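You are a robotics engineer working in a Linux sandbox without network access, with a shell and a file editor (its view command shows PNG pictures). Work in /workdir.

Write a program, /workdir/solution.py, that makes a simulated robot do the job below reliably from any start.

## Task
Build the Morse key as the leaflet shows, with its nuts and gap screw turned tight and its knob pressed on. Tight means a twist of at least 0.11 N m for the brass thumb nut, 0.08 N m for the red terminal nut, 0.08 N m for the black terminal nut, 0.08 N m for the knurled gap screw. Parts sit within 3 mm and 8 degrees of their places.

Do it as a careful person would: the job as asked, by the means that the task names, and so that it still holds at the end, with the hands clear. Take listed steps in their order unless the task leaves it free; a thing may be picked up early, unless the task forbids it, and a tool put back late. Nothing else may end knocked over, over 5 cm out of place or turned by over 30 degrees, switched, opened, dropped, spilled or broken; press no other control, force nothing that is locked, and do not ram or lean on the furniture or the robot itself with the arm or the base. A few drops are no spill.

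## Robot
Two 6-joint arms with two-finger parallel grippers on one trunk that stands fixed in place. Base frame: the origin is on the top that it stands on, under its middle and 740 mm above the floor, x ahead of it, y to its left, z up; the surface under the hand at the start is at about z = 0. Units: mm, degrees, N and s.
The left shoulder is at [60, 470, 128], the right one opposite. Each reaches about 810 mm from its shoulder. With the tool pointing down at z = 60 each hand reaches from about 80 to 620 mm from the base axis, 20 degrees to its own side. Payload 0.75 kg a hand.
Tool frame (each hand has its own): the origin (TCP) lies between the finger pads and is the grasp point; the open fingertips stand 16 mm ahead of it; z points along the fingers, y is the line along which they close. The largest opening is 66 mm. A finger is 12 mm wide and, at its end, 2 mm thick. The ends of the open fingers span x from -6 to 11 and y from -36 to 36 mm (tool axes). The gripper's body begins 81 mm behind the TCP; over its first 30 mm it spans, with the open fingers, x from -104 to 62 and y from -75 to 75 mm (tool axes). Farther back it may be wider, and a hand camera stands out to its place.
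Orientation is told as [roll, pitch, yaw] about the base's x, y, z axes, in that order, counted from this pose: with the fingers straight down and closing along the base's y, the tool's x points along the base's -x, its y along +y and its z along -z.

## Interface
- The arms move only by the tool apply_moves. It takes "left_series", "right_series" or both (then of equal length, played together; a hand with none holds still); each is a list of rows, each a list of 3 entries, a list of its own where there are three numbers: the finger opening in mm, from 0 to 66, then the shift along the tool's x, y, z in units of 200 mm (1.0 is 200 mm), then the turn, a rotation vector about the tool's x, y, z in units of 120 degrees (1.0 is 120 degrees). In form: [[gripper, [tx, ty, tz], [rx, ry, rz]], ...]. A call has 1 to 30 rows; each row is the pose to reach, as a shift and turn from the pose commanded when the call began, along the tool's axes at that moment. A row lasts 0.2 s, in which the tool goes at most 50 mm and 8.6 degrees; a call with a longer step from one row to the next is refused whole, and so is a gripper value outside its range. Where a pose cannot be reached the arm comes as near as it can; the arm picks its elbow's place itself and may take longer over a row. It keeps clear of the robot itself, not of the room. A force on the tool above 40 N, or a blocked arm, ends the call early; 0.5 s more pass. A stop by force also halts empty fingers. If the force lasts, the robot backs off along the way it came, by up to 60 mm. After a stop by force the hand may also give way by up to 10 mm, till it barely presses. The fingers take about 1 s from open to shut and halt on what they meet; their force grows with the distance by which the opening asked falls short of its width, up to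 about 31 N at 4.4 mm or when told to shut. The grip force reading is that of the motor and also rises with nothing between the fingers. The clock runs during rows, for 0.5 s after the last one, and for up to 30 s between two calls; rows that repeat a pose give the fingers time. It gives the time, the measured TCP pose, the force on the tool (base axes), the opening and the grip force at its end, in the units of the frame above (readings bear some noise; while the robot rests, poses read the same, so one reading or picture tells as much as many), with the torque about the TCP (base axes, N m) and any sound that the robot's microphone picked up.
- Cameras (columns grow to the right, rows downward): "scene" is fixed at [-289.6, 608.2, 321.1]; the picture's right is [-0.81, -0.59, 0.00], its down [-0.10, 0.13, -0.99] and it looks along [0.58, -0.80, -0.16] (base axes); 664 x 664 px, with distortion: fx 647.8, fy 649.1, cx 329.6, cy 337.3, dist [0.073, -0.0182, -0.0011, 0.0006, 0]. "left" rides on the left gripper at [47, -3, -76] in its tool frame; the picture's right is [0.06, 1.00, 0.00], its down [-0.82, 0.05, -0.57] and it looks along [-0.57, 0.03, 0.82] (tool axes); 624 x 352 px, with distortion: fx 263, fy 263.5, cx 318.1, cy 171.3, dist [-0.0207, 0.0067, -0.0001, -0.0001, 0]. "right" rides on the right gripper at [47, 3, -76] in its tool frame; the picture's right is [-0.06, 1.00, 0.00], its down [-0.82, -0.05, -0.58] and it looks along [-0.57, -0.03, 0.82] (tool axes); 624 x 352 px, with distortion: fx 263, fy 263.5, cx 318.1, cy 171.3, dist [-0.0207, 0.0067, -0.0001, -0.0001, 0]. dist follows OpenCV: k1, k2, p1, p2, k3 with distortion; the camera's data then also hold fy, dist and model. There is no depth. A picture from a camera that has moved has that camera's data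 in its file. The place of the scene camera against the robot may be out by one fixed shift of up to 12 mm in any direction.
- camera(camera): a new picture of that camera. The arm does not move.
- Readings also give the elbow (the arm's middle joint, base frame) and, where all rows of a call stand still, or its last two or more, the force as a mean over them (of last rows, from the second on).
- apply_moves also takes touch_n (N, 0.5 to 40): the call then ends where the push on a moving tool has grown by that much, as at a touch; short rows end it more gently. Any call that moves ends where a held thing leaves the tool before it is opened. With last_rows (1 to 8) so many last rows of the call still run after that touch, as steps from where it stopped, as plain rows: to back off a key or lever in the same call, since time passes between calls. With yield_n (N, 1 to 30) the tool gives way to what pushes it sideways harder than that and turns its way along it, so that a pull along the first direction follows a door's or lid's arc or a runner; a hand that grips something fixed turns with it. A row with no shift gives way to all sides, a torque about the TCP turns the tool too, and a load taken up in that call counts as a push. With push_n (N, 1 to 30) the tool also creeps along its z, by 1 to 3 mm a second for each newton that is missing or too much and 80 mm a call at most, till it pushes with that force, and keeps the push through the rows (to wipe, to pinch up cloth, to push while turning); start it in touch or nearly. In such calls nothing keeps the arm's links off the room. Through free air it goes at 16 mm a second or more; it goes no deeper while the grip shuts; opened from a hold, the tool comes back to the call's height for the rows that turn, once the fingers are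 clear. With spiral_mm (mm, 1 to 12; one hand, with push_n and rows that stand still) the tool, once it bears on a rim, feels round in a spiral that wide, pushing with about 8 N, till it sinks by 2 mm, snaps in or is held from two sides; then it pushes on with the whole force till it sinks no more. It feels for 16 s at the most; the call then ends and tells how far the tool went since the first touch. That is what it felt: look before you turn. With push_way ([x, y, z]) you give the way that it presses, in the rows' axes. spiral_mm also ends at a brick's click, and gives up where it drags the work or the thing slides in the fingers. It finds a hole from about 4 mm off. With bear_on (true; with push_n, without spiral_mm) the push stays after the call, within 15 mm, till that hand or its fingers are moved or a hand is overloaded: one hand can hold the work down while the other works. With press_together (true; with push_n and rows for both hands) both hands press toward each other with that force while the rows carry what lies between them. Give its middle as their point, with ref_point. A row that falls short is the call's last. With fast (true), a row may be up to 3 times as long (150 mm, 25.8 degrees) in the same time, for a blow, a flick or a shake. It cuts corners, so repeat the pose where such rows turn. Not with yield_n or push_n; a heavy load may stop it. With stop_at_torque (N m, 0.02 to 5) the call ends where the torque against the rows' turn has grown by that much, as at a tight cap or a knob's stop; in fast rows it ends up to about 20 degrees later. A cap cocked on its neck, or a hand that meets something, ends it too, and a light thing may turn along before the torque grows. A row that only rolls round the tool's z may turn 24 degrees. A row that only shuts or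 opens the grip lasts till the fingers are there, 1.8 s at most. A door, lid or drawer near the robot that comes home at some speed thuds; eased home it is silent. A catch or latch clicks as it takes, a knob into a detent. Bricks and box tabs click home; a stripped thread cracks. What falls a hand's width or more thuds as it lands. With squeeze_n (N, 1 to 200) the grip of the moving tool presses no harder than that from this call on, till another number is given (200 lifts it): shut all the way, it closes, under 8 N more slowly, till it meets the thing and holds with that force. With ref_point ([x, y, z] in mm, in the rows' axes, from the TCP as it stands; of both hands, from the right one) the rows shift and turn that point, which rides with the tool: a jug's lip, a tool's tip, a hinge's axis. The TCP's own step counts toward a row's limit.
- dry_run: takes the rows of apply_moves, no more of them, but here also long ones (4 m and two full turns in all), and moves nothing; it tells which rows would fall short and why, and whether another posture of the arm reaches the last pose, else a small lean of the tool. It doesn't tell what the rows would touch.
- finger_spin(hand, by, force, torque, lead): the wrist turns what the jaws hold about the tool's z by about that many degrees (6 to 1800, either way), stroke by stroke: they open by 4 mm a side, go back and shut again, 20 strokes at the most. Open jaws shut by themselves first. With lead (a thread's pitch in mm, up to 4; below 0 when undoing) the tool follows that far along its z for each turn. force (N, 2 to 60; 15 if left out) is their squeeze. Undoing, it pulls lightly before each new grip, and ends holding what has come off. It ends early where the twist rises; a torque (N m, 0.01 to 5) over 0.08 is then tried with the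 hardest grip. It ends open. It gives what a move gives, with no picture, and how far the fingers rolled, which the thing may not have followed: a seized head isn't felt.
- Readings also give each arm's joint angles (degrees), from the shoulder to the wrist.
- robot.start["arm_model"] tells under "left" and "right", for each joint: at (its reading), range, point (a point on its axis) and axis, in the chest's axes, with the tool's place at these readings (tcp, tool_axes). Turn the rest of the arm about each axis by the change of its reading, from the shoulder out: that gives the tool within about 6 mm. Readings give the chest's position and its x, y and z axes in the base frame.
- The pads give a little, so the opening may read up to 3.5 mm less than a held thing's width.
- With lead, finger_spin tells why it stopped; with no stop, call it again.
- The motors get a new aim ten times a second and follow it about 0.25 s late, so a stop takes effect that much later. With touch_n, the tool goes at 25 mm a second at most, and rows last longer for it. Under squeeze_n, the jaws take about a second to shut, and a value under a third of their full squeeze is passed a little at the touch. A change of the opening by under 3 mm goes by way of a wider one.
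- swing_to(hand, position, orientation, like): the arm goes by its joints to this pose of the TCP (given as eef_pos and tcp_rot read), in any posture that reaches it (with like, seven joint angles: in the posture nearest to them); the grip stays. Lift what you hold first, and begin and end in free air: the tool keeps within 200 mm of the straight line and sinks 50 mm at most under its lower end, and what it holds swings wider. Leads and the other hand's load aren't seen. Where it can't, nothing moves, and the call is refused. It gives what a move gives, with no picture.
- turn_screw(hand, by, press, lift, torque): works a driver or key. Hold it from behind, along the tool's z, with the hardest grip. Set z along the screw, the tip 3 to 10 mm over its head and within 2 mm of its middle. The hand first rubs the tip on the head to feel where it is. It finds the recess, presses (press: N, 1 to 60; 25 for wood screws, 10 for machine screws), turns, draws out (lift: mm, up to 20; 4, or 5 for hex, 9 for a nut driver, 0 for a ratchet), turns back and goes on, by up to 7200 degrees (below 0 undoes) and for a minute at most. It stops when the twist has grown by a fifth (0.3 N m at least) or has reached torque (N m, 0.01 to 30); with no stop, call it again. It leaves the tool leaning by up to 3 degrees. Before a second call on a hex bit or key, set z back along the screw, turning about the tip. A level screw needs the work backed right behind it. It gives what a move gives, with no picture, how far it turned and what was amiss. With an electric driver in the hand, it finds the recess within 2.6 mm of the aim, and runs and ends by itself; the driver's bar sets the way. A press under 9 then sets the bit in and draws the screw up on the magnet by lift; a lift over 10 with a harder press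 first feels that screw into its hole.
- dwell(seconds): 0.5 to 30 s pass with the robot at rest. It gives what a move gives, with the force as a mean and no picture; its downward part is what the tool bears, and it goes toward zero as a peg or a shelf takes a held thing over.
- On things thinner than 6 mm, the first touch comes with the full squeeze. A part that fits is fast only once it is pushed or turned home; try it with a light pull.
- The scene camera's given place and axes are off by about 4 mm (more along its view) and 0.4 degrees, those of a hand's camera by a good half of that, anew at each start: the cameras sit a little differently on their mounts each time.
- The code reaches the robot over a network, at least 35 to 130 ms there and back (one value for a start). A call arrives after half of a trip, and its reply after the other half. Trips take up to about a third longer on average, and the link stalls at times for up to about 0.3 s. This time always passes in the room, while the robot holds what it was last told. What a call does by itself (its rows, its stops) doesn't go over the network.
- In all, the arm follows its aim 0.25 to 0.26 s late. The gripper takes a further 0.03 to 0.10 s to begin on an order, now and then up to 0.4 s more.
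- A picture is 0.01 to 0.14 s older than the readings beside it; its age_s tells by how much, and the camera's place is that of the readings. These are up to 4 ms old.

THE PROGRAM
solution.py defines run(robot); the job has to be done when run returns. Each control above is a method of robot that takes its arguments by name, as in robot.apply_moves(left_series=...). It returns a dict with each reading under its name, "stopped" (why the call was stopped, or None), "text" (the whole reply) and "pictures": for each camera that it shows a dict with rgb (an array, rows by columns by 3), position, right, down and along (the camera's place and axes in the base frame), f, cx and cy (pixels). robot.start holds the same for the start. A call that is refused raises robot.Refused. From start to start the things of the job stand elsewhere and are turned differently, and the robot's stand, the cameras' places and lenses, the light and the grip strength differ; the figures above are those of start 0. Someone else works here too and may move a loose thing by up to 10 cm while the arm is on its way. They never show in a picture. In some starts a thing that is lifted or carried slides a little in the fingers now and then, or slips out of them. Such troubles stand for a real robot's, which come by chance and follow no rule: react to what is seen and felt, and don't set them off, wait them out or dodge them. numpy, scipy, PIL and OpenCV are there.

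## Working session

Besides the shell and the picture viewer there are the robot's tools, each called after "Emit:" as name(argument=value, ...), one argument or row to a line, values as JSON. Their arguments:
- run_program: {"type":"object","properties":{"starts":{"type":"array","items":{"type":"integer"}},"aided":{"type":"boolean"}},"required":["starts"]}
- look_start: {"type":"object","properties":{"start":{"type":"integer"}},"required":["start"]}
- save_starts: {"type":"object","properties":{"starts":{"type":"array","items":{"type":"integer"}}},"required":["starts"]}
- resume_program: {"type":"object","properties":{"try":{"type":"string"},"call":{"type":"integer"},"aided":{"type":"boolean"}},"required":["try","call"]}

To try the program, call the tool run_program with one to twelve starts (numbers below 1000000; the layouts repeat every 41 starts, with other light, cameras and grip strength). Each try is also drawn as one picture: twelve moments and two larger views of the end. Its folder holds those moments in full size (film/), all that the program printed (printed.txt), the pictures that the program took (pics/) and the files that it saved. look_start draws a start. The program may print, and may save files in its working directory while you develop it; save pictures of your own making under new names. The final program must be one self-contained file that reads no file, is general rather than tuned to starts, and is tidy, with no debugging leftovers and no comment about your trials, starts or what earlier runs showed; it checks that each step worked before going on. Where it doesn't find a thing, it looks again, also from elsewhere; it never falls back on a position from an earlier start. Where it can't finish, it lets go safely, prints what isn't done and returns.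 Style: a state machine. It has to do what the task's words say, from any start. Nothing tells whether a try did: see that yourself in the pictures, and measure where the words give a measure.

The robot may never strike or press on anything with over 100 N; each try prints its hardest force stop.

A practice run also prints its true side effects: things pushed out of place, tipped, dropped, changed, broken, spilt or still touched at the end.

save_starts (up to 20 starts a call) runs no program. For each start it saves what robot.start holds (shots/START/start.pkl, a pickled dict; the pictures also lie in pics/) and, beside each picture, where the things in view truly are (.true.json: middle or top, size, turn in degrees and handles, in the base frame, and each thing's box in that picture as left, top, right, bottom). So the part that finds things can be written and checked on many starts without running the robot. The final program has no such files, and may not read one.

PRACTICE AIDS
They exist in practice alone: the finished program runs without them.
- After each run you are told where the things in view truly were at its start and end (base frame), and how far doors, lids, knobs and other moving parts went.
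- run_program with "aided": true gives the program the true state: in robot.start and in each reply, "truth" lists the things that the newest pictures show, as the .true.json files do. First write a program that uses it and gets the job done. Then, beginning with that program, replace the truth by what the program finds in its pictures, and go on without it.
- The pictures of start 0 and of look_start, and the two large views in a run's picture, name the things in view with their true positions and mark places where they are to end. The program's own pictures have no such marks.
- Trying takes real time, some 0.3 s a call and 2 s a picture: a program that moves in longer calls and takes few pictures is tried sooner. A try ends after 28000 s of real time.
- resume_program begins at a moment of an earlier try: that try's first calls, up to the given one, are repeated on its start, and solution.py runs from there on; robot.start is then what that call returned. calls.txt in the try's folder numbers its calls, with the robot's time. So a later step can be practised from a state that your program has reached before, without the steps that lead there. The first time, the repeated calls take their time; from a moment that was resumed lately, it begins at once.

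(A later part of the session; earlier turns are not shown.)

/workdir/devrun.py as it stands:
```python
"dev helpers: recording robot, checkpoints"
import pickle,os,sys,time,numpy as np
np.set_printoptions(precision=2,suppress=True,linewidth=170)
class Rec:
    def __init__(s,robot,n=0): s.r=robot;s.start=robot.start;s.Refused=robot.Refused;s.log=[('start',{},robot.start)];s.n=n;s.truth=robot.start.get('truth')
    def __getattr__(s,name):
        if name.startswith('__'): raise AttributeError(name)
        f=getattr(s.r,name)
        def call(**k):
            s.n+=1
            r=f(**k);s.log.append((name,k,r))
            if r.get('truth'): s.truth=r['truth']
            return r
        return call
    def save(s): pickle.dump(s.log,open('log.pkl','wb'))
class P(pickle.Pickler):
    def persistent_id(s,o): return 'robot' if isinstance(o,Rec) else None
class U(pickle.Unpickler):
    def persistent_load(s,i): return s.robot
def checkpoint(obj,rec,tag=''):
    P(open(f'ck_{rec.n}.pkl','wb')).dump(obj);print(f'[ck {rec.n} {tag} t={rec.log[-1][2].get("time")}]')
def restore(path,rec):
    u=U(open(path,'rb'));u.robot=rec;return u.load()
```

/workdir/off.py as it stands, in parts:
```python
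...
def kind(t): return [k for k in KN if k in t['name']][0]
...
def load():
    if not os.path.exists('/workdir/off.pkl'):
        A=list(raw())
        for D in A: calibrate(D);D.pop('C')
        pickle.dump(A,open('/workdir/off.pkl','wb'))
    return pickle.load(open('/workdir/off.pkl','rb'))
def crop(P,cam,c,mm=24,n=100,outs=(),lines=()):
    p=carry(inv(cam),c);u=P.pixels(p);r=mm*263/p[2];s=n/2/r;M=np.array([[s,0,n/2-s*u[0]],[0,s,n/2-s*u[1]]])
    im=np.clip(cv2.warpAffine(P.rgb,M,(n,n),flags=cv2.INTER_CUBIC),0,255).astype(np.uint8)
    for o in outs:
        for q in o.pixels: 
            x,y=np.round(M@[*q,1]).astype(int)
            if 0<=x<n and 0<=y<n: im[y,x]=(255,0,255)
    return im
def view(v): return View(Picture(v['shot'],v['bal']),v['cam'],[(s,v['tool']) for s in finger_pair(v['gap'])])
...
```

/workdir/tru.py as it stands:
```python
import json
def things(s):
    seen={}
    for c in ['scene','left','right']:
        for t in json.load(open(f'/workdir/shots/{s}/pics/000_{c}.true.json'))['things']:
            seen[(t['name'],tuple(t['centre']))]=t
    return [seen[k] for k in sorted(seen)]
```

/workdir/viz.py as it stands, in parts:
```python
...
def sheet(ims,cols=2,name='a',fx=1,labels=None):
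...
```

```bash
cd /workdir && cat src/40_chain* src/45_arm* exp.py
```

```text
# ------------------------------------------------------------------ kinematics

class Chain:
    """The nominal kinematics of one arm: waist, shoulder, elbow, forearm roll, wrist pitch, wrist roll."""

    JOINTS = [0, 1, 3, 4, 5, 6]
    FLANGE = turn([0, 90, 0])

    def __init__(self, start, side):
        model = start["arm_model"][side]
        points, angles = np.array(model["point"])[self.JOINTS], np.array(model["at"])[self.JOINTS]
        self.shoulder = points[1] + start["chest position"]
        ahead = np.cross(model["axis"][1], UP)
        ahead *= np.sign(ahead @ (points[4] - points[1]))
        self.upper = turn([0, -angles[1], 0]) @ [(points[2] - points[1]) @ ahead, 0, points[2, 2] - points[1, 2]]
        self.forearm = norm(points[4] - points[2])
        self.length = norm(model["tcp"] - points[4])
        self.limits = np.array(model["range"])[self.JOINTS]

    def forward(self, angles):
        """The elbow, the wrist, the direction of each joint's axis, and the tool's pose."""
        waist = turn([0, 0, angles[0]])
        elbow = self.shoulder + waist @ turn([0, angles[1], 0]) @ self.upper
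        forearm = waist @ turn([0, angles[1] + angles[2] - 90, 0])
        wrist = elbow + self.forearm * forearm[:, 0]
        bent = forearm @ turn([angles[3], 0, 0]) @ turn([0, angles[4], 0])
        tool = pose(wrist + self.length * bent[:, 0], bent @ turn([angles[5], 0, 0]) @ self.FLANGE)
        return elbow, wrist, np.array([UP, waist[:, 1], waist[:, 1], forearm[:, 0], bent[:, 1], bent[:, 0]]), tool

    def tool(self, angles):
        return self.forward(angles)[3]

    def solve(self, tool):
        """The joint angles for a tool pose, with the elbow up; for one too far away, those of the stretched arm."""
        way = tool[:3, 3] - self.length * tool[:3, 2] - self.shoulder
        upper, span = norm(self.upper), min(norm(way), norm(self.upper) + self.forearm)
        rise = heading([norm(way[:2]), way[2]])
        lift, sink = (np.degrees(np.arccos(np.clip((a * a + span * span - b * b) / (2 * a * span), -1, 1)))
                      for a, b in ((upper, self.forearm), (self.forearm, upper)))
        shoulder = heading(self.upper[::2]) - rise - lift
        bent = (turn([0, 0, heading(way)]) @ turn([0, sink - rise, 0])).T @ tool[:3, :3] @ self.FLANGE.T
        return np.array([heading(way), shoulder, sink - rise + 90 - shoulder, heading([-bent[2, 0], bent[1, 0]]),
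                         np.degrees(np.arccos(np.clip(bent[0, 0], -1, 1))), heading([bent[0, 2], bent[0, 1]])])

    def room(self, angles):
        """How many degrees the joints are from their stops and the elbow from being straight."""
        return min((angles - self.limits[:, 0]).min(), (self.limits[:, 1] - angles).min(), angles[2] - 22, angles[4] - 10)

    def slopes(self, angles):
        """The change of the tool's pose for one degree of each joint."""
        elbow, wrist, ways, tool = self.forward(angles)
        levers = tool[:3, 3] - np.array([self.shoulder, self.shoulder, elbow, wrist, wrist, wrist])
        return np.hstack([np.radians(np.cross(ways, levers)), ways]).T

    def loads(self, angles):
        """Roughly the torque of the arm's own weight on each joint (N m)."""
        elbow, wrist, ways, tool = self.forward(angles)
        pivots = np.array([self.shoulder, self.shoulder, elbow, wrist, wrist, wrist])
        weights = [((self.shoulder + elbow) / 2, 7.8, 2), ((elbow + wrist) / 2, 6.9, 3), (wrist + 70 * tool[:3, 2], 7.4, 5)]
        return sum(np.sum(ways * np.cross(place - pivots, -UP * weight / 1000), axis=1) * (np.arange(6) < bearers)
                   for place, weight, bearers in weights)

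    def line(self, start, end, stride, twist=8.0):
        """Joint angles that take the tool along a straight line, in steps of at most stride mm and twist degrees."""
        first, last = self.tool(start), self.tool(end)
        change = offset(first, last)
        count = int(max(norm(change[:3]) / stride, norm(change[3:]) / twist)) + 1
        while True:
            steps, tools = [], [first]
            for share in np.arange(1, count + 1) / count:
                way = unit(first[:3, 2] + share * (last[:3, 2] - first[:3, 2]))
                angles = self.solve(pose(first[:3, 3] + share * change[:3], swing(first[:3, 2], way) @ first[:3, :3]))
                angles[5] = start[5] + share * (end[5] - start[5])
                steps.append(angles)
                tools.append(self.tool(angles))
            excess = max(norm(offset(a, b)[3:]) for a, b in zip(tools, tools[1:])) / twist
            if excess <= 1 or count > 150:
                return steps
            count = int(count * min(excess, 2)) + 1


class Calibration:
    """A Kalman filter over both arms' true kinematics, their cameras' mounts and the place of the key's base."""

    ZEROS, STAND, SAG, MOUNT, LOCAL = slice(0, 6), slice(6, 9), slice(9, 15), slice(15, 21), slice(21, 27)
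    LOCAL_SIGMAS = np.array([0.5, 0.5, 0.5, 0.15, 0.15, 0.15])
    ARM_SIGMAS = np.concatenate([[0.7, 1.0, 1.0, 3.0, 3.0, 3.0], [3.0, 3.0, 3.0], [0.001, 0.2, 0.2, 0.5, 0.5, 0.001],
                                 [1.5, 1.5, 1.5, 0.25, 0.25, 0.25], LOCAL_SIGMAS])
    SLOTS = {"left": np.arange(27), "right": 27 + np.arange(27)}
    KEY = 54 + np.arange(6)

    def __init__(self, chains, mounts):
        self.chains, self.mounts = chains, mounts
        self.state = np.zeros(60)
        self.spread = np.diag(np.concatenate([self.ARM_SIGMAS, self.ARM_SIGMAS, np.ones(6)]) ** 2)
        self.rough_key = None

    def hand(self, side, angles, state=None):
        """Where the hand truly is at these joint readings."""
        own, chain = (self.state if state is None else state)[self.SLOTS[side]], self.chains[side]
        tool = chain.tool(angles + own[self.ZEROS] + own[self.SAG] * chain.loads(angles))
        return nudged(shifted(tool, own[self.STAND]), own[self.LOCAL])

    def angles(self, side, hand):
        """The joint readings at which the hand truly has this pose."""
        own, chain = self.state[self.SLOTS[side]], self.chains[side]
        angles = chain.solve(shifted(nudged(hand, -own[self.LOCAL]), -own[self.STAND])) - own[self.ZEROS]
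        angles[5] = wrap(angles[5])
        return angles - own[self.SAG] * chain.loads(angles - own[self.SAG] * chain.loads(angles))

    def mount(self, side, state=None):
        """The camera's pose in the hand."""
        return nudged(self.mounts[side], (self.state if state is None else state)[self.SLOTS[side]][self.MOUNT])

    def camera(self, side, angles, state=None):
        return self.hand(side, angles, state) @ self.mount(side, state)

    def key(self, state=None):
        return nudged(self.rough_key, (self.state if state is None else state)[self.KEY])

    def place_key(self, rough):
        self.rough_key = rough
        self.state[self.KEY] = 0
        self.spread[self.KEY, :] = self.spread[:, self.KEY] = 0
        self.spread[self.KEY, self.KEY] = np.square([12, 12, 0.01, 0.02, 0.02, 5])

    def loosen_key(self, shift):
        """The base may have slid by about this much."""
        self.spread[self.KEY, self.KEY] += np.square(shift * np.array([1, 1, 0, 0, 0, 0.6]))

    def fade(self, side, travel):
        """What the model leaves unexplained at one posture is forgotten as the joints travel on."""
        local, kept = self.SLOTS[side][self.LOCAL], np.exp(-travel / 60)
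        self.state[local] *= kept
        self.spread[local, :] *= kept
        self.spread[:, local] *= kept
        self.spread[local, local] += (1 - kept ** 2) * self.LOCAL_SIGMAS ** 2

    def slopes(self, side, predict, state):
        at, slopes = predict(state), np.zeros((6, len(state)))
        for slot in np.concatenate([self.SLOTS[side], self.KEY]):
            slopes[:, slot] = offset(at, predict(state + 0.01 * (np.arange(len(state)) == slot))) / 0.01
        return at, slopes

    def expect(self, side, predict):
        """The pose that predict(state) gives, and its covariance."""
        at, slopes = self.slopes(side, predict, self.state)
        return at, slopes @ self.spread @ slopes.T

    def learn(self, side, predict, fit):
        """Take in that predict(state) was seen as this fit."""
        state = self.state
        for _ in range(2):
            at, slopes = self.slopes(side, predict, state)
            gain = self.spread @ slopes.T @ np.linalg.inv(np.eye(6) + fit.information @ slopes @ self.spread @ slopes.T)
            state = self.state + gain @ (fit.information @ (offset(at, fit.at) + slopes @ (state - self.state)) + fit.pull)
        self.state = state
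        self.spread = self.spread - gain @ fit.information @ slopes @ self.spread
        self.spread = (self.spread + self.spread.T) / 2


# ------------------------------------------------------------------ arms

def read_tool(reply, side):
    axes = Rotation.from_euler("xyz", reply[side + "_tcp_rot"], degrees=True).as_matrix() @ DOWN
    return pose(reply[side + "_eef_pos"], axes)


def read_camera(shot):
    axes = Rotation.from_matrix(np.array([shot["right"], shot["down"], shot["along"]]).T).as_matrix()
    return pose(shot["position"], axes)


class Arm:
    """Moves one hand to true poses. Each joint trails its aim by an amount that depends on the way it last went."""

    def __init__(self, robot, side, calibration):
        self.robot, self.side, self.calibration = robot, side, calibration
        self.chain = calibration.chains[side]
        self.angles = self.chain.solve(read_tool(robot.start, side))
        self.aim = self.angles.copy()
        self.adrift = False
        self.opening = 66.0
        self.note(robot.start)

    @property
    def hand(self):
        return self.calibration.hand(self.side, self.angles)

    def note(self, reply):
        angles = self.chain.solve(read_tool(reply, self.side))
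        self.calibration.fade(self.side, np.abs(angles - self.angles).sum())
        self.angles, self.reply, self.gap = angles, reply, reply[self.side + "_finger_gap"]
        return reply

    def snap(self):
        return self.robot.camera(camera=self.side)["pictures"][self.side]

    def play(self, aims, rests=0, **options):
        """Send joint aims as rows; gives the reason if the robot stopped early."""
        aims = list(aims) + [aims[-1]] * rests
        for first in range(0, len(aims), 22):
            start = self.chain.tool(self.aim)
            tools = [self.chain.tool(aim) for aim in aims[first:first + 22]]
            rows = [[self.opening, (step[:3, 3] / 200).tolist(), (turn_vector(step) / 120).tolist()]
                    for step in inv(start) @ np.array(tools)]
            reply = self.note(self.robot.apply_moves(**{self.side + "_series": rows}, **options))
            if reply["stopped"] or "out of reach" in reply["text"]:
                line = [between(a, b, share) for a, b in zip([start] + tools, tools) for share in np.linspace(0, 1, 21)]
                got = read_tool(reply, self.side)
                on_line = "row's line" in reply["text"]
                self.aim = self.chain.solve(min(line, key=lambda tool: norm(offset(tool, got))) if on_line else got)
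                self.adrift = True
                return reply["stopped"] or "out of reach"
            self.aim = aims[first:first + 22][-1].copy()
        return None

    def move(self, *hands, stride=45.0, rests=0, **options):
        """Go through true poses along straight lines."""
        aims = [self.aim]
        for hand in hands:
            aims += self.chain.line(aims[-1], self.calibration.angles(self.side, hand), stride)
        return self.play(aims[1:], rests, **options)

    def room(self, hand):
        return self.chain.room(self.calibration.angles(self.side, hand))

    def over(self, hand, height):
        """The pose raised to that height, and drawn toward the shoulder as far as the arm's length asks for."""
        hand = shifted(hand, UP * max(0.0, height - hand[2, 3]))
        inward = unit((self.chain.shoulder - hand[:3, 3]) * [1, 1, 0])
        while self.calibration.angles(self.side, hand)[2] < 32:
            hand = shifted(hand, 5 * inward)
        return hand

    def shift(self, way, stride=5.0, rests=0, **options):
        """Shift the aim, so that the hand trails it as it does now."""
        goal = self.chain.solve(shifted(self.chain.tool(self.aim), way))
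        return self.play(self.chain.line(self.aim, goal, stride), rests, **options)

    def lower_to(self, hand, via=(), stride=45.0):
        """Arrive with shoulder and elbow both sinking, so that they follow a further descent at once."""
        goal = self.calibration.angles(self.side, hand)
        aims = [self.aim]
        for waypoint in via:
            aims += self.chain.line(aims[-1], self.calibration.angles(self.side, waypoint), stride)
        aims += self.chain.line(aims[-1], goal + [0, -2.5, -2.5, 0, 5, 0], stride)
        aims += self.chain.line(aims[-1], goal, 12.0)
        return self.play(aims[1:], rests=1)

    def miss(self, hand, point):
        """The way from a point of the hand to where it would be if the hand had this pose."""
        return carry(hand, point) - carry(self.hand, point)

    def trim(self, hand, point, sink, sideways=1.0):
        """Sink by so much and bring a point of the hand over its goal. The light wrist joints do the fine work."""
        slopes, now = self.chain.slopes(self.angles), self.hand
        slopes[:3] += np.cross(np.radians(slopes[3:].T), now[:3, :3] @ point).T
        miss = sideways * np.concatenate([self.miss(hand, point)[:2], [0], offset(now, hand)[3:]])
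        change = np.zeros(6)
        change[3:] = np.linalg.solve(slopes[np.ix_([0, 1, 5], [3, 4, 5])], miss[[0, 1, 5]])
        if norm((slopes @ change - miss)[3:5]) > 1.5:
            change = np.linalg.solve(slopes, miss)
        change += np.linalg.solve(slopes, [0, 0, -sink, 0, 0, 0])
        return self.play(self.chain.line(self.aim, self.aim + change, 5.0))

    def settle(self, hand, point, within, tries=8):
        """Come down on a pose from above; tells whether the point got within that distance of its goal, seen from above."""
        for _ in range(tries):
            miss = self.miss(hand, point)
            if norm(miss[:2]) < within and miss[2] > -1.0:
                return True
            self.trim(hand, point, max(0.0, -0.75 * miss[2] - 0.2), 0.9)
        return norm(self.miss(hand, point)[:2]) < within

    def resync(self):
        """After a stop the commanded pose is known only roughly: set it anew, in free air."""
        tool = self.chain.tool(self.aim)
        turns = Rotation.from_matrix(tool[:3, :3] @ DOWN).as_euler("xyz", degrees=True)
        self.note(self.robot.swing_to(hand=self.side, position=tool[:3, 3].tolist(), orientation=turns.tolist(),
                                      like=self.reply[self.side + "_joint angles"]))
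        self.adrift = False

    def set_gap(self, opening, **options):
        self.opening = float(opening)
        return self.play([self.aim], **options)
from lib import *
from devrun import *
import tru
class X:
    def __init__(s,robot):
        st=robot.start;s.robot=robot
        ch={k:Chain(st,k) for k in('left','right')}
        s.C=Calibration(ch,{k:inv(read_tool(st,k))@read_camera(st['pictures'][k]) for k in ch})
        s.A={k:Arm(robot,k,s.C) for k in ch};s.bal={k:np.ones(3) for k in ch};s.built=[];s.np=0;s.nf={k:0 for k in ch}
        s.C.place_key(level_pose((349,-60,9),-90))
    def look(s,a,held=None,balance=False,fing=False,base=True):
        shot=a.snap();k=a.side;C=s.C
        if balance:
            from cal2 import green
            s.bal[k]=np.array([84,110,90])/np.median(green(shot['rgb']),0)
        P=Picture(shot,s.bal[k]);w,ro=finger_pair(a.gap);pr=lambda x:inv(C.mount(k,x));at,S=C.expect(k,pr);outs=[]
        if fing:
            f=Fit(P,w,at,S,[(ro,at)],lambda p:p[:,2]>-22);print(' fingers',round(f.quality,2),offset(at,f.at))
            if f.quality>.45: C.learn(k,pr,f);at=pr(C.state)
        F=[(w,at),(ro,at)];q=a.angles;H=[(held[0],at@held[1])] if held else []
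        pr=lambda x:inv(C.camera(k,q,x))@C.key(x);b,S=C.expect(k,pr)
        if base:
            f=Fit(P,BASE,b,S,F+H+[(sh,b@p) for sh,p in s.built])
            if f.length:
                print(' base',round(f.quality,2),int(f.length),offset(b,f.at))
                if f.quality>.4: C.learn(k,pr,f);outs.append(f.outline)
        s.P,s.F,s.cam,s.outs=P,F,C.camera(k,q),outs;s.K=[(BASE,pr(C.state))]+[(sh,pr(C.state)@p) for sh,p in s.built]
    def see(s,shape,W,sig,axes=np.eye(3)):
        ic=inv(s.cam);f=Fit(s.P,shape,ic@W,turned_spread(spread_of(sig,axes),ic),s.F+s.K)
        if f.length: s.outs.append(f.outline)
        print(' see q',round(f.quality,2),int(f.length),'moved',offset(W,s.cam@f.at),'sd',np.sqrt(np.diag(turned_spread(f.spread,s.cam)))[:5]);return s.cam@f.at
    def show(s,tag=''):
        from cal1 import draw
        cv2.imwrite(f'v{s.robot.n:03d}{tag}.png',draw(s.P,s.outs)[...,::-1])
    def go(s,a,*H,**k):
        st=a.move(*H,**k);print('go',H[-1][:3,3],'err',offset(H[-1],a.hand),'lag',a.angles-a.aim,st or '');return st
    def park(s,side):
        a=s.A[side];sg=1 if side=='left' else -1;h=a.hand
        s.go(a,a.over(h,170),pose((340,sg*350,270),hand_axes(0)))
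    def calib(s,side):
        s.park('left' if side=='right' else 'right')
        a=s.A[side];y0=0 if side=='left' else 0
        s.go(a,pose((330,-60 if side=='right' else 10,190),hand_axes(0)),rests=1);s.look(a,balance=True,fing=True);s.show()
        a.set_gap(30);sg=1 if side=='right' else -1
        s.go(a,pose((349,-60 if sg>0 else 30,160),hand_axes(80*sg)),rests=1);s.look(a,fing=True);s.show()
        s.go(a,pose((350,-80 if sg>0 else 30,140),hand_axes(-60*sg)),rests=1);s.look(a,fing=True);s.show()
        print(s.C.state[s.C.SLOTS[side]])
    def creep(s,a,G,tol=.6,tries=5,point=(0,0,0)):
        n=s.robot.n;a.settle(G,np.array(point,float),tol,tries);print('settle',s.robot.n-n,'miss',a.miss(G,point),offset(a.hand,G)[3:])
    def pick(s,a,shape,W,tips,width,yaw,sig=[.1,.1,.1],squeeze=12,at=(0,0),pitch=0):
        def G(h):
            ax=hand_axes(yaw+(heading(W[:3,0]) if sig[2]>1 else 0),pitch);return pose(carry(W,[*at,tips])+UP*h-ax@[0,0,15.6],ax)
        z=W[2,3];a.opening=min(66,width+16);h=a.hand
        a.lower_to(G(45),[a.over(h,140),a.over(G(0),140)]);s.look(a);W=s.see(shape,W,[4,4,.7]+sig);s.show();W[2,3]=z
        s.creep(a,G(14),2,2);s.look(a);W=s.see(shape,W,[2,2,.7]+sig);s.show()
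        s.creep(a,G(0),.8,7,(0,0,15));a.set_gap(0,squeeze_n=squeeze);print('gap',a.gap,a.reply[a.side+'_grasp_force']);s.look(a);W=s.see(shape,W,[1,1,.5,2,2,sig[2]]);s.show();H=inv(a.hand)@W
        print('held',H[:3,3],'tips',(inv(W)@a.hand@pose((0,0,15.6)))[:3,3]);a.shift([0,0,55],12);s.H=H;s.shape=shape;return H
    def rehold(s,a,sig=[1,.3,.5,.5,3,.5]):
        s.look(a,(s.shape,s.H));s.H=inv(a.hand)@s.see(s.shape,a.hand@s.H,sig,a.hand[:3,:3]);s.show();s.where(a)
    def where(s,a):
        o=inv(s.C.key())@a.hand@s.H;print(' part in key',o[:3,3],turn_vector(o),'H',s.H[:3,3])
    def hover(s,a,seat,z,yaw=None,off=(0,0)):
        def T(h):
            S=s.C.key()@shifted(seat,[*off,h-seat[2,3]])
            if yaw is None: return S@inv(s.H)
            ax=hand_axes(yaw);ax=swing(ax@s.H[:3,2],UP)@ax if abs(s.H[2,2])<.995 else ax
            return pose(S[:3,3]-ax@s.H[:3,3],ax)
        h=a.hand
        a.lower_to(T(z+12),[a.over(h,150),a.over(T(z),150)]);s.rehold(a)
        s.creep(a,T(z+3),1,4,s.H[:3,3]);s.rehold(a);s.creep(a,T(z),.5,8,s.H[:3,3]);s.where(a)
    def down(s,a,d,n=6,**k):
        st=a.shift([0,0,-d],2,**k);print('down',(st or '')[:60],a.reply[a.side+'_ft_force']);s.where(a)
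    def spin(s,a,**k):
        t=a.reply['time'];r=a.note(s.robot.finger_spin(hand=a.side,**k));a.adrift=True
        print('spin',k,round(r['time']-t,1),[l for l in r['text'].split('\n') if not l.startswith(('left_','right_','chest','time'))],r[a.side+'_finger_gap'],r[a.side+'_wrist_torque']);s.where(a)
    def true(s,name,near=(349,-60)):
        T=[t for t in s.robot.truth['things'] if name in t['name']] if isinstance(s.robot.truth,dict) else [t for t in s.robot.truth if name in t['name']]
        T.sort(key=lambda t:np.hypot(t['centre'][0]-near[0],t['centre'][1]-near[1]))
        if T: t=T[0];print('TRUE',np.array(t['centre']),t['yaw'],t['tilt'])
    def roll(s,a,by,**k):
        n=int(abs(by)/23)+1;st=a.play([a.aim+[0,0,0,0,0,by*(i+1)/n] for i in range(n)],**k);print('roll',round(by),(st or '')[:50],a.angles[5].round(1),'lag',(a.angles-a.aim)[5].round(2),'Tz',a.reply[a.side+'_wrist_torque'][2],a.reply[a.side+'_grasp_force'],[l for l in a.reply['text'].split('\n') if not l.startswith(('left','right','chest','time','stopped'))] or '',end=' ');return st
    def tips(s,a): return (inv(s.C.key())@a.hand@pose((0,0,15.6)))[:3,3]
    def turnby(s,a,by,per,**k):
        n=int(abs(by)/per)+1;return a.play([a.aim+[0,0,0,0,0,by*(i+1)/n] for i in range(n)],**k)
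    def rep(s,a,st,name):
        k=a.side;print((st or '')[:40].replace('(right hand)',''),a.angles[5].round(1),'Tz',a.reply[k+'_wrist_torque'][2],'F',a.reply[k+'_ft_force'],a.gap,s.tips(a),[l for l in a.reply['text'].split('\n') if not l.startswith(('left','right','chest','time','stopped'))] or '',end=' ');s.look(a,base=False);s.true(name)
    def screw(s,a,xy,name,strokes=10,ztips=None,gap=27,stop=.08,final=.15,sink=0):
        for i in range(strokes):
            if a.gap<gap-3 and a.angles[5]>60: a.set_gap(gap)
            if a.gap>gap-3:
                s.turnby(a,-150-a.aim[5],23)
                z=s.tips(a)[2]-sink if ztips is None else ztips
                G=pose(carry(s.C.key(),[*xy,z+15.6]),hand_axes(heading(-a.hand[:3,0])));a.settle(G,np.array([0,0,10.]),.6,5)
            a.set_gap(0,squeeze_n=200,rests=2)
            st=s.turnby(a,150-a.aim[5],23,stop_at_torque=stop);s.rep(a,st,name)
            if st:
                st=s.turnby(a,-20,10);st=s.turnby(a,min(64,172-a.aim[5]),3,stop_at_torque=final);s.rep(a,st,name);return True
    def leave(s,a,gap):
        a.set_gap(gap);a.shift([0,0,70],15,rests=1)
        if a.adrift: t=a.reply['time'];h=a.hand;a.resync();print('resync',a.reply['time']-t,offset(h,a.hand),a.angles-a.aim)
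        s.look(a);W=s.see(s.shape,s.C.key()@s.seat,[1.5,1.5,3,4,4,2]);s.show();o=inv(s.C.key())@W;print('placed',o[:3,3],turn_vector(o));s.built.append((s.shape,o))
def thing(start,name,k=0,x=None):
    t=[t for t in tru.things(start) if name in t['name']][k];W=level_pose((t['centre'][0],t['centre'][1],t['foot_top_z'][0]),t['yaw'])
    return x.C.key()@inv(level_pose((349,-60,9),-90))@W if x else W
def main(robot,script,resume=None):
    rec=Rec(robot,resume[1] if resume else 0)
    try:
        x=restore(f'/workdir/runs/{resume[0]}/ck_{resume[1]}.pkl',rec) if resume else X(rec)
        script(x,rec)
    finally: rec.save()
```

```bash
cd /workdir && for f in collect1.py off.py devrun.py t1.py t2.py t3.py build.py sh.py viz.py tru.py o.sh; do echo "#### $f"; cat $f; done
```

```text
#### collect1.py
import sys;sys.path.insert(0,'/workdir')
from exp import *
import pickle
SMALL=('stud','spring','thumb','gap screw','knob','terminal nut','disc','lever','bridge')
def run(robot):
    out=sys.stdout;sys.stdout=open('log.txt','w')
    rec=Rec(robot);x=X(rec);D=[];T={}
    def snap(a,tag,learn=False,**k):
        if learn: x.look(a,**k);shot=rec.log[-1][2]['pictures'][a.side]
        else: shot=a.snap()
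        for t in rec.log[-1][2].get('truth',[]) if not isinstance(rec.log[-1][2].get('truth'),dict) else rec.log[-1][2]['truth']['things']:
            if any(n in t['name'] for n in SMALL) and 'morse' not in t['name']: T.setdefault((t['name'],round(t['centre'][0]/8),round(t['centre'][1]/8)),t)
        D.append(dict(side=a.side,angles=a.angles.copy(),gap=a.gap,shot=shot,tag=tag,truth=rec.log[-1][2].get('truth')))
    try:
        order=sorted(x.A.values(),key=lambda a:abs(a.hand[1,3]));sg=lambda a:1 if a.side=='left' else -1
        for a in order: x.go(a,pose((200,sg(a)*190,230),hand_axes(0,20)),rests=1)
        for a in order:
            snap(a,'survey')
            for X_,p in ((250,10),(300,2),(350,-7),(400,-16)):
                x.go(a,pose((X_,sg(a)*190,230),hand_axes(0,p)),rests=1);snap(a,'survey')
        for side in ('left','right'):
            a=x.A[side];o=x.A['left' if side=='right' else 'right'];x.go(o,pose((340,sg(o)*350,270),hand_axes(0)));s=-sg(a)
            x.go(a,pose((330,-60 if s>0 else 10,190),hand_axes(0)),rests=1);snap(a,'base',True,balance=True,fing=True)
            a.opening=30.
            x.go(a,pose((349,-60 if s>0 else 30,160),hand_axes(80*s)),rests=1);snap(a,'base',True,fing=True)
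            x.go(a,pose((350,-80 if s>0 else 30,140),hand_axes(-60*s)),rests=1);snap(a,'base',True,fing=True)
            for t in sorted(T.values(),key=lambda t:t['centre'][0]):
                c=np.array(t['centre'],float)
                if (c[1]>20)!=(side=='left'): continue
                top=t['foot_top_z'][1];way=c-a.chain.shoulder;yaw=heading(way)
                big=any(n in t['name'] for n in ('disc','lever','bridge'));hard=t['tilt']>5 or 'stud' in t['name'] or 'screw' in t['name']
                for tag,h,ahead,gap in (('high',c[2]+110,20,66),('low',c[2]+62,15,50),('near',top+26,0,max(t['size'][:2])+16)):
                    if big and tag!='high' or tag=='low' and not hard: continue
                    for p in range(0,-41,-4):
                        ax=hand_axes(yaw,p);G=pose(np.array([c[0],c[1],h])-(ahead+(h-c[2]-15)*np.tan(np.radians(-p)))*unit(way*[1,1,0]),ax)
                        if a.calibration.angles(side,G)[2]>34: break
                    if c[0]>500 and tag=='near' and p>-20: G=pose(G[:3,3],hand_axes(yaw,-20))
                    a.opening=float(min(gap,66))
                    x.go(a,*([a.over(a.hand,130),a.over(G,130)] if tag=='high' else []),G,rests=1);snap(a,(tag,t))
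            x.go(a,a.over(a.hand,170))
    finally:
        sys.stdout=out;st={k:v for k,v in robot.start.items()}
        pickle.dump(dict(start=st,views=D,things=list(T.values())),open('data.pkl','wb'));print(len(D),len(T))
#### off.py
"offline data: calibrated views"
from lib import *
import pickle,glob,viz,os
np.set_printoptions(precision=2,suppress=True,linewidth=170)
KN=dict(stud='STUD',spring='SPRING',thumb='THUMB_NUT',gap='GAP_SCREW',knob='KNOB',red='RED_NUT',black='BLACK_NUT',disc='DISC',lever='LEVER',bridge='BRIDGE')
def kind(t): return [k for k in KN if k in t['name']][0]
def raw():
    for f in sorted(glob.glob('/workdir/runs/02[56]_*/data.pkl'),key=lambda f:int(f.split('start')[1].split('/')[0])):
        D=pickle.load(open(f,'rb'));D['n']=int(f.split('start')[1].split('/')[0]);yield D
def green(rgb):
    c=rgb[::3,::3].reshape(-1,3).astype(float);t=tone(c)
    return c[(t[:,1]<-.05)&(t[:,1]>-.17)&(t[:,0]>5.0)&(np.abs(t[:,2]-.04)<.06)]
def calibrate(D):
    st=D['start'];ch={k:Chain(st,k) for k in('left','right')}
    C=Calibration(ch,{k:inv(read_tool(st,k))@read_camera(st['pictures'][k]) for k in ch});C.place_key(level_pose((349,-60,9),-90));C.spread[C.KEY,C.KEY]*=1e-4
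    for k in ch:
        V=[v for v in D['views'] if v['side']==k];bal=np.array([84,110,90])/np.median(np.vstack([green(v['shot']['rgb']) for v in V if v['tag']=='survey']),0);last=None
        for v in [v for v in V if v['tag']=='base']+[v for v in V if v['tag']!='base']:
            v['bal']=bal;P=Picture(v['shot'],bal);q=v['angles'];C.fade(k,0 if last is None else np.abs(q-last).sum());last=q
            w,ro=finger_pair(v['gap']);pr=lambda x:inv(C.mount(k,x));at,S=C.expect(k,pr)
            if v['tag']=='base':
                f=Fit(P,w,at,S,[(ro,at)],lambda p:p[:,2]>-22)
                if f.quality>.35: C.learn(k,pr,f);at=pr(C.state)
            pr=lambda x:inv(C.camera(k,q,x))@C.key(x);b,S=C.expect(k,pr);f=Fit(P,BASE,b,S,[(w,at),(ro,at)]);v['bq']=(f.quality,f.length)
            if f.quality>.35 and f.length>200: C.learn(k,pr,f)
            v['cam']=C.camera(k,q);v['tool']=at
    D['C']=C
def load():
    if not os.path.exists('/workdir/off.pkl'):
        A=list(raw())
        for D in A: calibrate(D);D.pop('C')
        pickle.dump(A,open('/workdir/off.pkl','wb'))
    return pickle.load(open('/workdir/off.pkl','rb'))
def crop(P,cam,c,mm=24,n=100,outs=(),lines=()):
    p=carry(inv(cam),c);u=P.pixels(p);r=mm*263/p[2];s=n/2/r;M=np.array([[s,0,n/2-s*u[0]],[0,s,n/2-s*u[1]]])
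    im=np.clip(cv2.warpAffine(P.rgb,M,(n,n),flags=cv2.INTER_CUBIC),0,255).astype(np.uint8)
    for o in outs:
        for q in o.pixels: 
            x,y=np.round(M@[*q,1]).astype(int)
            if 0<=x<n and 0<=y<n: im[y,x]=(255,0,255)
    return im
def view(v): return View(Picture(v['shot'],v['bal']),v['cam'],[(s,v['tool']) for s in finger_pair(v['gap'])])
COL=np.array([(0,160,0),(220,210,160),(40,40,40),(255,170,0),(255,0,0),(255,255,255),(60,110,255),(150,80,40)],float)
def classes(P): s=P.shows[...,:8];return np.uint8((s@COL+(1-s.sum(2,keepdims=True))*np.array([255,0,255])).clip(0,255))
KO=dict(stud=stud,spring=spring,thumb=thumb_nut,gap=gap_screw,knob=knob,red=red_nut,black=black_nut,disc=disc,lever=lever,bridge=bridge)
#### devrun.py
"dev helpers: recording robot, checkpoints"
import pickle,os,sys,time,numpy as np
np.set_printoptions(precision=2,suppress=True,linewidth=170)
class Rec:
    def __init__(s,robot,n=0): s.r=robot;s.start=robot.start;s.Refused=robot.Refused;s.log=[('start',{},robot.start)];s.n=n;s.truth=robot.start.get('truth')
    def __getattr__(s,name):
        if name.startswith('__'): raise AttributeError(name)
        f=getattr(s.r,name)
        def call(**k):
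            s.n+=1
            r=f(**k);s.log.append((name,k,r))
            if r.get('truth'): s.truth=r['truth']
            return r
        return call
    def save(s): pickle.dump(s.log,open('log.pkl','wb'))
class P(pickle.Pickler):
    def persistent_id(s,o): return 'robot' if isinstance(o,Rec) else None
class U(pickle.Unpickler):
    def persistent_load(s,i): return s.robot
def checkpoint(obj,rec,tag=''):
    P(open(f'ck_{rec.n}.pkl','wb')).dump(obj);print(f'[ck {rec.n} {tag} t={rec.log[-1][2].get("time")}]')
def restore(path,rec):
    u=U(open(path,'rb'));u.robot=rec;return u.load()
#### t1.py
from off import *
import time
A=load();KEY=level_pose((349,-60,9),-90)
for D in A:
    t0=time.time();V=[view(v) for v in D['views'] if v['tag']=='survey'];g=Grid((10,-540),(690,440))
    s,p=g.find(V,plate,(),1)[0];out=f"{D['n']} base {s:.2f} {p[:2,3]} "
    FF=share_out({K:g.find(V,K,[(BASE,KEY)],8) for K in KINDS},{K:1+(K is thumb_nut) for K in KINDS})
    for n,K in KO.items():
        T=[t for t in D['things'] if kind(t)==n];o=''
        for i,(s,p) in enumerate(FF[K]):
            d=min([norm(p[:2,3]-t['centre'][:2]) for t in T]+[999]);other=[kind(t) for t in D['things'] if norm(p[:2,3]-t['centre'][:2])<15]
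            if d<12: o+=f'[{s*100:.0f}'+(f'/{d:.0f}]' if d>4 else ']')
            elif s>.3 and i<2: o+=f'{s*100:.0f}{other[0] if other else tuple(p[:2,3].astype(int).tolist())}'.replace(' ','')
        out+=f'|{n[:4]}{o}'
    print(out,round(time.time()-t0))
#### t2.py
from off import *
import time,sys
from multiprocessing import Pool
A=load();KEY=level_pose((349,-60,9),-90)
def one(a):
    D=A[a[0]];v=D['views'][a[1]];t=v['tag'][1];K=KO[kind(t)];V=view(v);c=np.array(t['centre'],float)
    F=Grid(c-50,c+50).find([V],K,[(BASE,KEY)],3);F=[f for f in F if norm(f[1][:2,3]-c[:2])<16]
    if not F: return a,None
    floor=9 if t['foot_top_z'][0]>5 else 0;R=[]
    for KK in [k for k in KINDS if k.round and k is not disc and (k.stuff==K.stuff)]:
      for tilt in KK.tilts:
        for yaw in range(0,360,30) if 0<tilt<135 else [0]:
            W=resting(KK,tilt,yaw,floor,V,F[0][1][:3,3]);ly=0<tilt<135
            f=V.fit(KK.shape,W,spread_of([2,2,.7,1,1,12 if ly else .1]),[(BASE,KEY)])
            if f.length:
                o=f.outline;m=V.cover([(KK.shape,f.place)]);own=V.picture.shows[...,KK.stuff]
                R.append(dict(k=KK.name,tilt=tilt,place=f.place,w=f.weight,s=f.share,faint=o.faint,px=o.pixels,inner=o.inner,area=m.sum(),own=own[m].sum()))
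    return a,(F[0][0],R)
if __name__=='__main__':
    J=[(i,j) for i,D in enumerate(A) for j,v in enumerate(D['views']) if isinstance(v['tag'],tuple) and kind(v['tag'][1]) not in('disc','lever','bridge') and (len(sys.argv)<2 or kind(v['tag'][1]) in sys.argv[1:])]
    t0=time.time();R=dict(Pool(2).map(one,J));print(len(J),time.time()-t0)
    old=pickle.load(open('id.pkl','rb')) if len(sys.argv)>1 else {};old.update(R);pickle.dump(old,open('id.pkl','wb'))
#### t3.py
from off import *
import sys
A=load();R=pickle.load(open('id.pkl','rb'))
def score(r):
    f=r['faint'];n=r['s'].sum()
    return (r['w'][~f].sum()-.3*r['s'][~f].sum()+2*(r['w'][f].sum()-float(sys.argv[1])*r['s'][f].sum()))
rows={}
for (i,j),res in sorted(R.items()):
    D=A[i];v=D['views'][j];t=v['tag'][1];K=KO[kind(t)];tt=min(K.tilts,key=lambda x:abs(x-t['tilt']))
    key=(kind(t),tt,v['tag'][0])
    if res is None: rows.setdefault(key,[]).append(f"{D['n']}:none");continue
    s0,H=res;good=max([r for r in H if r['k']==K.name and r['tilt']==tt],key=score)
    bad=max([r for r in H if not(r['k']==K.name and r['tilt']==tt and angle_between(r['place'][:3,2],good['place'][:3,2])<40)],key=score)
    m=score(good)-score(bad);rows.setdefault(key,[]).append(f"{score(good):.0f}/{m:+.0f}"+(f"({D['n']}{bad['k'][:3] if bad['k']!=K.name else ''}:{bad['tilt']})" if m<1.5 else ''))
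for k in sorted(rows): print(*k,' '.join(rows[k]))
#### build.py
import glob,sys
def text(upto='99'): return ''.join(open(f).read() for f in sorted(glob.glob('/workdir/src/*.py')) if f.split('/')[-1][:2]<=upto)
if __name__=='__main__':
    open('/workdir/lib.py','w').write(text())
    if 'final' in sys.argv: open('/workdir/solution.py','w').write(text())
#### sh.py
import sys,glob,cv2,viz
run=sorted(glob.glob('/workdir/runs/'+sys.argv[1]+'*'))[-1];fs=sorted(glob.glob(run+'/v*.png'))
sel=eval(sys.argv[2]) if len(sys.argv)>2 else range(len(fs));crop=eval(sys.argv[3]) if len(sys.argv)>3 else (0,0,1248,704);fx=float(sys.argv[4]) if len(sys.argv)>4 else .5
ims=[cv2.imread(fs[i])[crop[1]:crop[3],crop[0]:crop[2],::-1] for i in sel]
viz.sheet(ims,max(1,int(1500//((crop[2]-crop[0])*fx))),fx=fx,labels=[fs[i].split('/')[-1][:-4] for i in sel]);print(len(fs))
#### viz.py
import cv2,pickle,numpy as np
def pics(run): return [e for e in pickle.load(open(f'/workdir/runs/{run}/log.pkl','rb')) if e['kind']=='pic']
def sheet(ims,cols=2,name='a',fx=1,labels=None):
    ims=[np.ascontiguousarray(i) for i in ims]
    if fx!=1: ims=[cv2.resize(i,None,fx=fx,fy=fx,interpolation=cv2.INTER_CUBIC if fx>1 else cv2.INTER_AREA) for i in ims]
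    else: ims=[i.copy() for i in ims]
    if labels is not None:
        for i,l in zip(ims,labels): cv2.putText(i,str(l),(4,14),0,.5,(255,255,0),1,cv2.LINE_AA)
    h=max(i.shape[0] for i in ims);w=max(i.shape[1] for i in ims)
    ims=[np.pad(i,((0,h-i.shape[0]),(0,w-i.shape[1]),(0,0))) for i in ims]
    while len(ims)%cols: ims.append(ims[0]*0)
    cv2.imwrite(f'/workdir/pics/{name}.png',np.vstack([np.hstack(ims[i:i+cols]) for i in range(0,len(ims),cols)])[...,::-1])
#### tru.py
import json
def things(s):
    seen={}
    for c in ['scene','left','right']:
        for t in json.load(open(f'/workdir/shots/{s}/pics/000_{c}.true.json'))['things']:
            seen[(t['name'],tuple(t['centre']))]=t
    return [seen[k] for k in sorted(seen)]
#### o.sh
d=$(ls -d /workdir/runs/$1* | tail -1); cut -c1-${2:-170} $d/printed.txt | grep -v '^ base\|^go ' | tail -${3:-60}
```

View /workdir/start0/pics/000_scene.png

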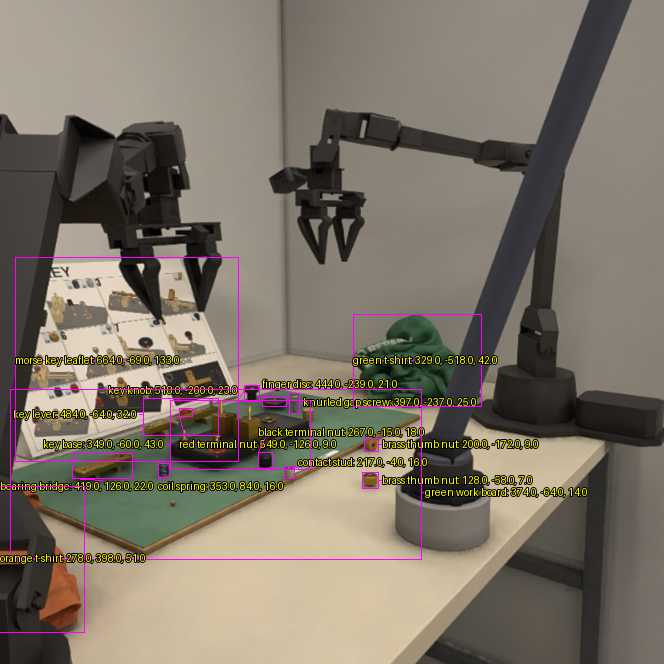

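```bash
cd /workdir && export OMP_NUM_THREADS=1 OPENBLAS_NUM_THREADS=1 && python3 t3.py 0.06 | cut -c1-260; python3 -c "
import tru
for t in tru.things(0): print(t)
" | cut -c1-260
```

```text
black 0 high 17/+3 15/+2 15/+4 16/+1(13:180) 17/+2 16/+3 15/+5 12/+2 12/+2
black 0 near 16/+7 22/+9 20/+8 14/+6 22/+9 24/+7 39/+15 12/+5 17/+4
black 90 high 17/+6 11/+3 16/+5
black 90 low 21/+7 12/+4 20/+8
black 90 near 27/+12 12/+3 25/+11
gap 0 high 18/+11 18/+10 19/+12 18/+9 16/+11 12/+6 21/+13 21/+11 11/+6 16/+8 17/+9 14/+8
gap 0 low 18/+14 23/+11 21/+14 23/+15 17/+13 18/+11 25/+17 26/+16 12/+7 19/+9 20/+13 15/+9
gap 0 near 15/+12 20/+13 15/+12 19/+12 12/+12 13/+9 25/+19 29/+22 8/+6 11/+7 21/+16 16/+11
knob 0 high 26/+21 21/+12 15/+15 24/+18 25/+22 26/+19 22/+15 21/+18 23/+15 26/+19
knob 0 near 44/+42 27/+25 21/+24 19/+14 31/+31 32/+34 25/+27 17/+24 28/+24 20/+14
knob 74 high 2/+1(18bla:90)
knob 74 low -5/-7(18bla:90)
knob 74 near -10/-11(18bla:90)
knob 175 high 18/+13
knob 175 low 24/+23
knob 175 near 32/+32
red 0 high 16/+3 16/-0(3:180) 18/+2 16/+5 19/-0(14:180) 15/+3 8/+1(36:180) 16/+2 13/+2
red 0 near 29/+11 21/+6 27/+7 28/+13 25/+4 26/+10 22/+11 27/+6 24/+7
red 90 high 20/+6 21/+5 20/+6
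red 90 low 26/+9 25/+8 26/+9
red 90 near 23/+12 29/+13 30/+10
spring 0 high 7/+7 7/+6 6/+5 8/+6 6/+2 5/+4 6/+7 8/+7 8/+6 8/+6 10/+5 3/+3
spring 0 near 4/+8 3/+6 10/+14 8/+6 7/+8 16/+8 4/+5 5/+7 15/+13 13/+11 19/+15 3/+7
stud 0 high 14/-0(0:180) 20/-0(3:180) 18/-0(6:180) 20/-1(14:180) 20/-1(18:180) 18/-1(26:180) 18/-1(36:180) 17/-1(37:180) 18/-1(38:180) 18/-0(40:180)
stud 0 low 18/+0(0:180) 24/-1(3:180) 23/-0(6:180) 23/-2(14:180) 23/-1(18:180) 22/-0(26:180) 21/-0(36:180) 20/-3(37:180) 23/-1(38:180) 21/-0(40:180)
stud 0 near 19/+3 24/-0(3:180) 27/+1(6:180) 28/-3(14:180) 20/-1(18:180) 15/+0(26:180) -9/-5(36gap:90) 20/-6(37:180) 29/+1(38:180) 15/+0(40:180)
stud 90 high -1/-4(13:0)
stud 90 low -3/-7(13gap:90)
stud 90 near -4/-5(13gap:90)
stud 180 high 6/-2(1:0)
stud 180 low 3/-4(1gap:90)
stud 180 near 3/-2(1:0)
thumb 0 high 6/-7(0:180) 14/-4(1:180) 20/-2(1:180) 8/-6(3:180) 15/-4(6:180) 13/-8(6:180) 15/-7(13:180) 16/-2(13:180) 16/-4(14:180) 14/-6(18:180) 16/-6(18:180) 15/-1(26:180) 12/-9(26:180) 9/-1(36:180) 14/-8(36:180) -1/-5(37:90) 17/-5(37:180) 17/-4(38:180) 16/-3
thumb 0 low -1/-4(37:90)
thumb 0 near 8/-11(0:180) 15/-3(1:180) 30/+8 10/-14(3:180) 29/+9 25/-4(6:180) 25/+2 27/+2 27/+13 30/+4 27/-1(18:180) 13/-10(26:180) 29/+10 10/+1(36:180) 20/+1(36:180) -4/-5(37:90) 26/+2 31/+13 27/+7 26/+10 29/+10
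thumb 90 high 11/+6 20/+11 9/+6
thumb 90 low 9/+6 20/+14 12/+8
thumb 90 near 10/+5 17/+4 16/+14
{'name': 'bearing bridge', 'centre': [419.0, 126.0, 22.0], 'size': [76.0, 24.0, 7.0], 'yaw': -90.0, 'tilt': 0, 'foot_top_z': [18.0, 25.0], 'box': [570, 97, 640, 116]}
{'name': 'black terminal nut', 'centre': [267.0, -15.0, 18.0], 'size': [18.0, 18.0, 17.0], 'yaw': -167.0, 'tilt': 0, 'foot_top_z': [9.0, 26.0]}
{'name': 'brass thumb nut', 'centre': [128.0, -58.0, 7.0], 'size': [19.0, 19.0, 14.0], 'yaw': 174.0, 'tilt': 0, 'foot_top_z': [0.0, 14.0]}
{'name': 'brass thumb nut', 'centre': [200.0, -172.0, 9.0], 'size': [19.0, 19.0, 14.0], 'yaw': 78.0, 'tilt': 90, 'foot_top_z': [-4.0, 21.0]}
{'name': 'coil spring', 'centre': [353.0, 84.0, 16.0], 'size': [13.0, 13.0, 14.0], 'yaw': -118.0, 'tilt': 0, 'foot_top_z': [9.0, 23.0], 'box': [589, 46, 610, 59]}
{'name': 'contact stud', 'centre': [217.0, -4.0, 16.0], 'size': [13.0, 13.0, 13.0], 'yaw': -116.0, 'tilt': 0, 'foot_top_z': [9.0, 22.0]}
{'name': 'finger disc', 'centre': [444.0, -239.0, 21.0], 'size': [44.0, 44.0, 4.0], 'yaw': -90.0, 'tilt': 0, 'foot_top_z': [19.0, 23.0], 'box': [316, 108, 347, 138]}
{'name': 'green t-shirt', 'centre': [329.0, -518.0, 42.0], 'corners': [[180.0, -532.0, 7.0], [356.0, -640.0, 21.0], [431.0, -506.0, 40.0], [281.0, -399.0, 5.0]], 'top_z': 152.0, 'box': [-6, -11, 205, 126]}
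{'name': 'green work board', 'centre': [374.0, -64.0, 14.0], 'size': [580.0, 320.0, 28.0], 'yaw': -90.0, 'tilt': 0, 'foot_top_z': [0.0, 28.0], 'box': [230, -12, 642, 170]}
{'name': 'key base', 'centre': [349.0, -60.0, 43.0], 'size': [200.0, 92.0, 67.0], 'yaw': -90.0, 'tilt': 0, 'foot_top_z': [9.0, 76.0], 'box': [393, 2, 596, 91]}
{'name': 'key knob', 'centre': [518.0, -260.0, 23.0], 'size': [28.0, 28.0, 28.0], 'yaw': -104.0, 'tilt': 0, 'foot_top_z': [9.0, 37.0], 'box': [308, 158, 326, 178]}
{'name': 'key lever', 'centre': [484.0, -64.0, 32.0], 'size': [146.0, 35.0, 26.0], 'yaw': -90.0, 'tilt': 0, 'foot_top_z': [19.0, 46.0], 'box': [399, 144, 408, 155]}
{'name': 'knurled gap screw', 'centre': [397.0, -237.0, 25.0], 'size': [17.0, 17.0, 32.0], 'yaw': -43.0, 'tilt': 0, 'foot_top_z': [9.0, 41.0], 'box': [327, 86, 342, 102]}
{'name': 'morse key leaflet', 'centre': [664.0, -69.0, 133.0], 'size': [420.0, 193.0, 265.0], 'yaw': -89.0, 'tilt': 0, 'foot_top_z': [0.0, 265.0], 'box': [303, 184, 590, 354]}
{'name': 'orange t-shirt', 'centre': [278.0, 398.0, 51.0], 'corners': [[162.0, 332.0, 21.0], [307.0, 282.0, 27.0], [396.0, 409.0, 41.0], [264.0, 525.0, 5.0]], 'top_z': 150.0}
{'name': 'red terminal nut', 'centre': [549.0, -126.0, 9.0], 'size': [18.0, 18.0, 17.0], 'yaw': -91.0, 'tilt': 89, 'foot_top_z': [-3.0, 20.0], 'box': [392, 170, 404, 184]}
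```

```bash
cd /workdir && export OMP_NUM_THREADS=1 OPENBLAS_NUM_THREADS=1 && cat > t.py <<'E'
from off import *
import sys
A=load();ims=[];L=[]
for D in A:
    for v in D['views']:
        if isinstance(v['tag'],tuple) and kind(v['tag'][1])==sys.argv[1] and v['tag'][0] in sys.argv[2:]:
            t=v['tag'][1];V=view(v);ims.append(crop(V.picture,V.camera,np.array(t['centre'],float),16,150));L.append(f"{D['n']} {v['tag'][0]} {t['tilt']}")
viz.sheet(ims,9,labels=L)
E
python3 t.py stud high low near
```

```text
(no output)
```

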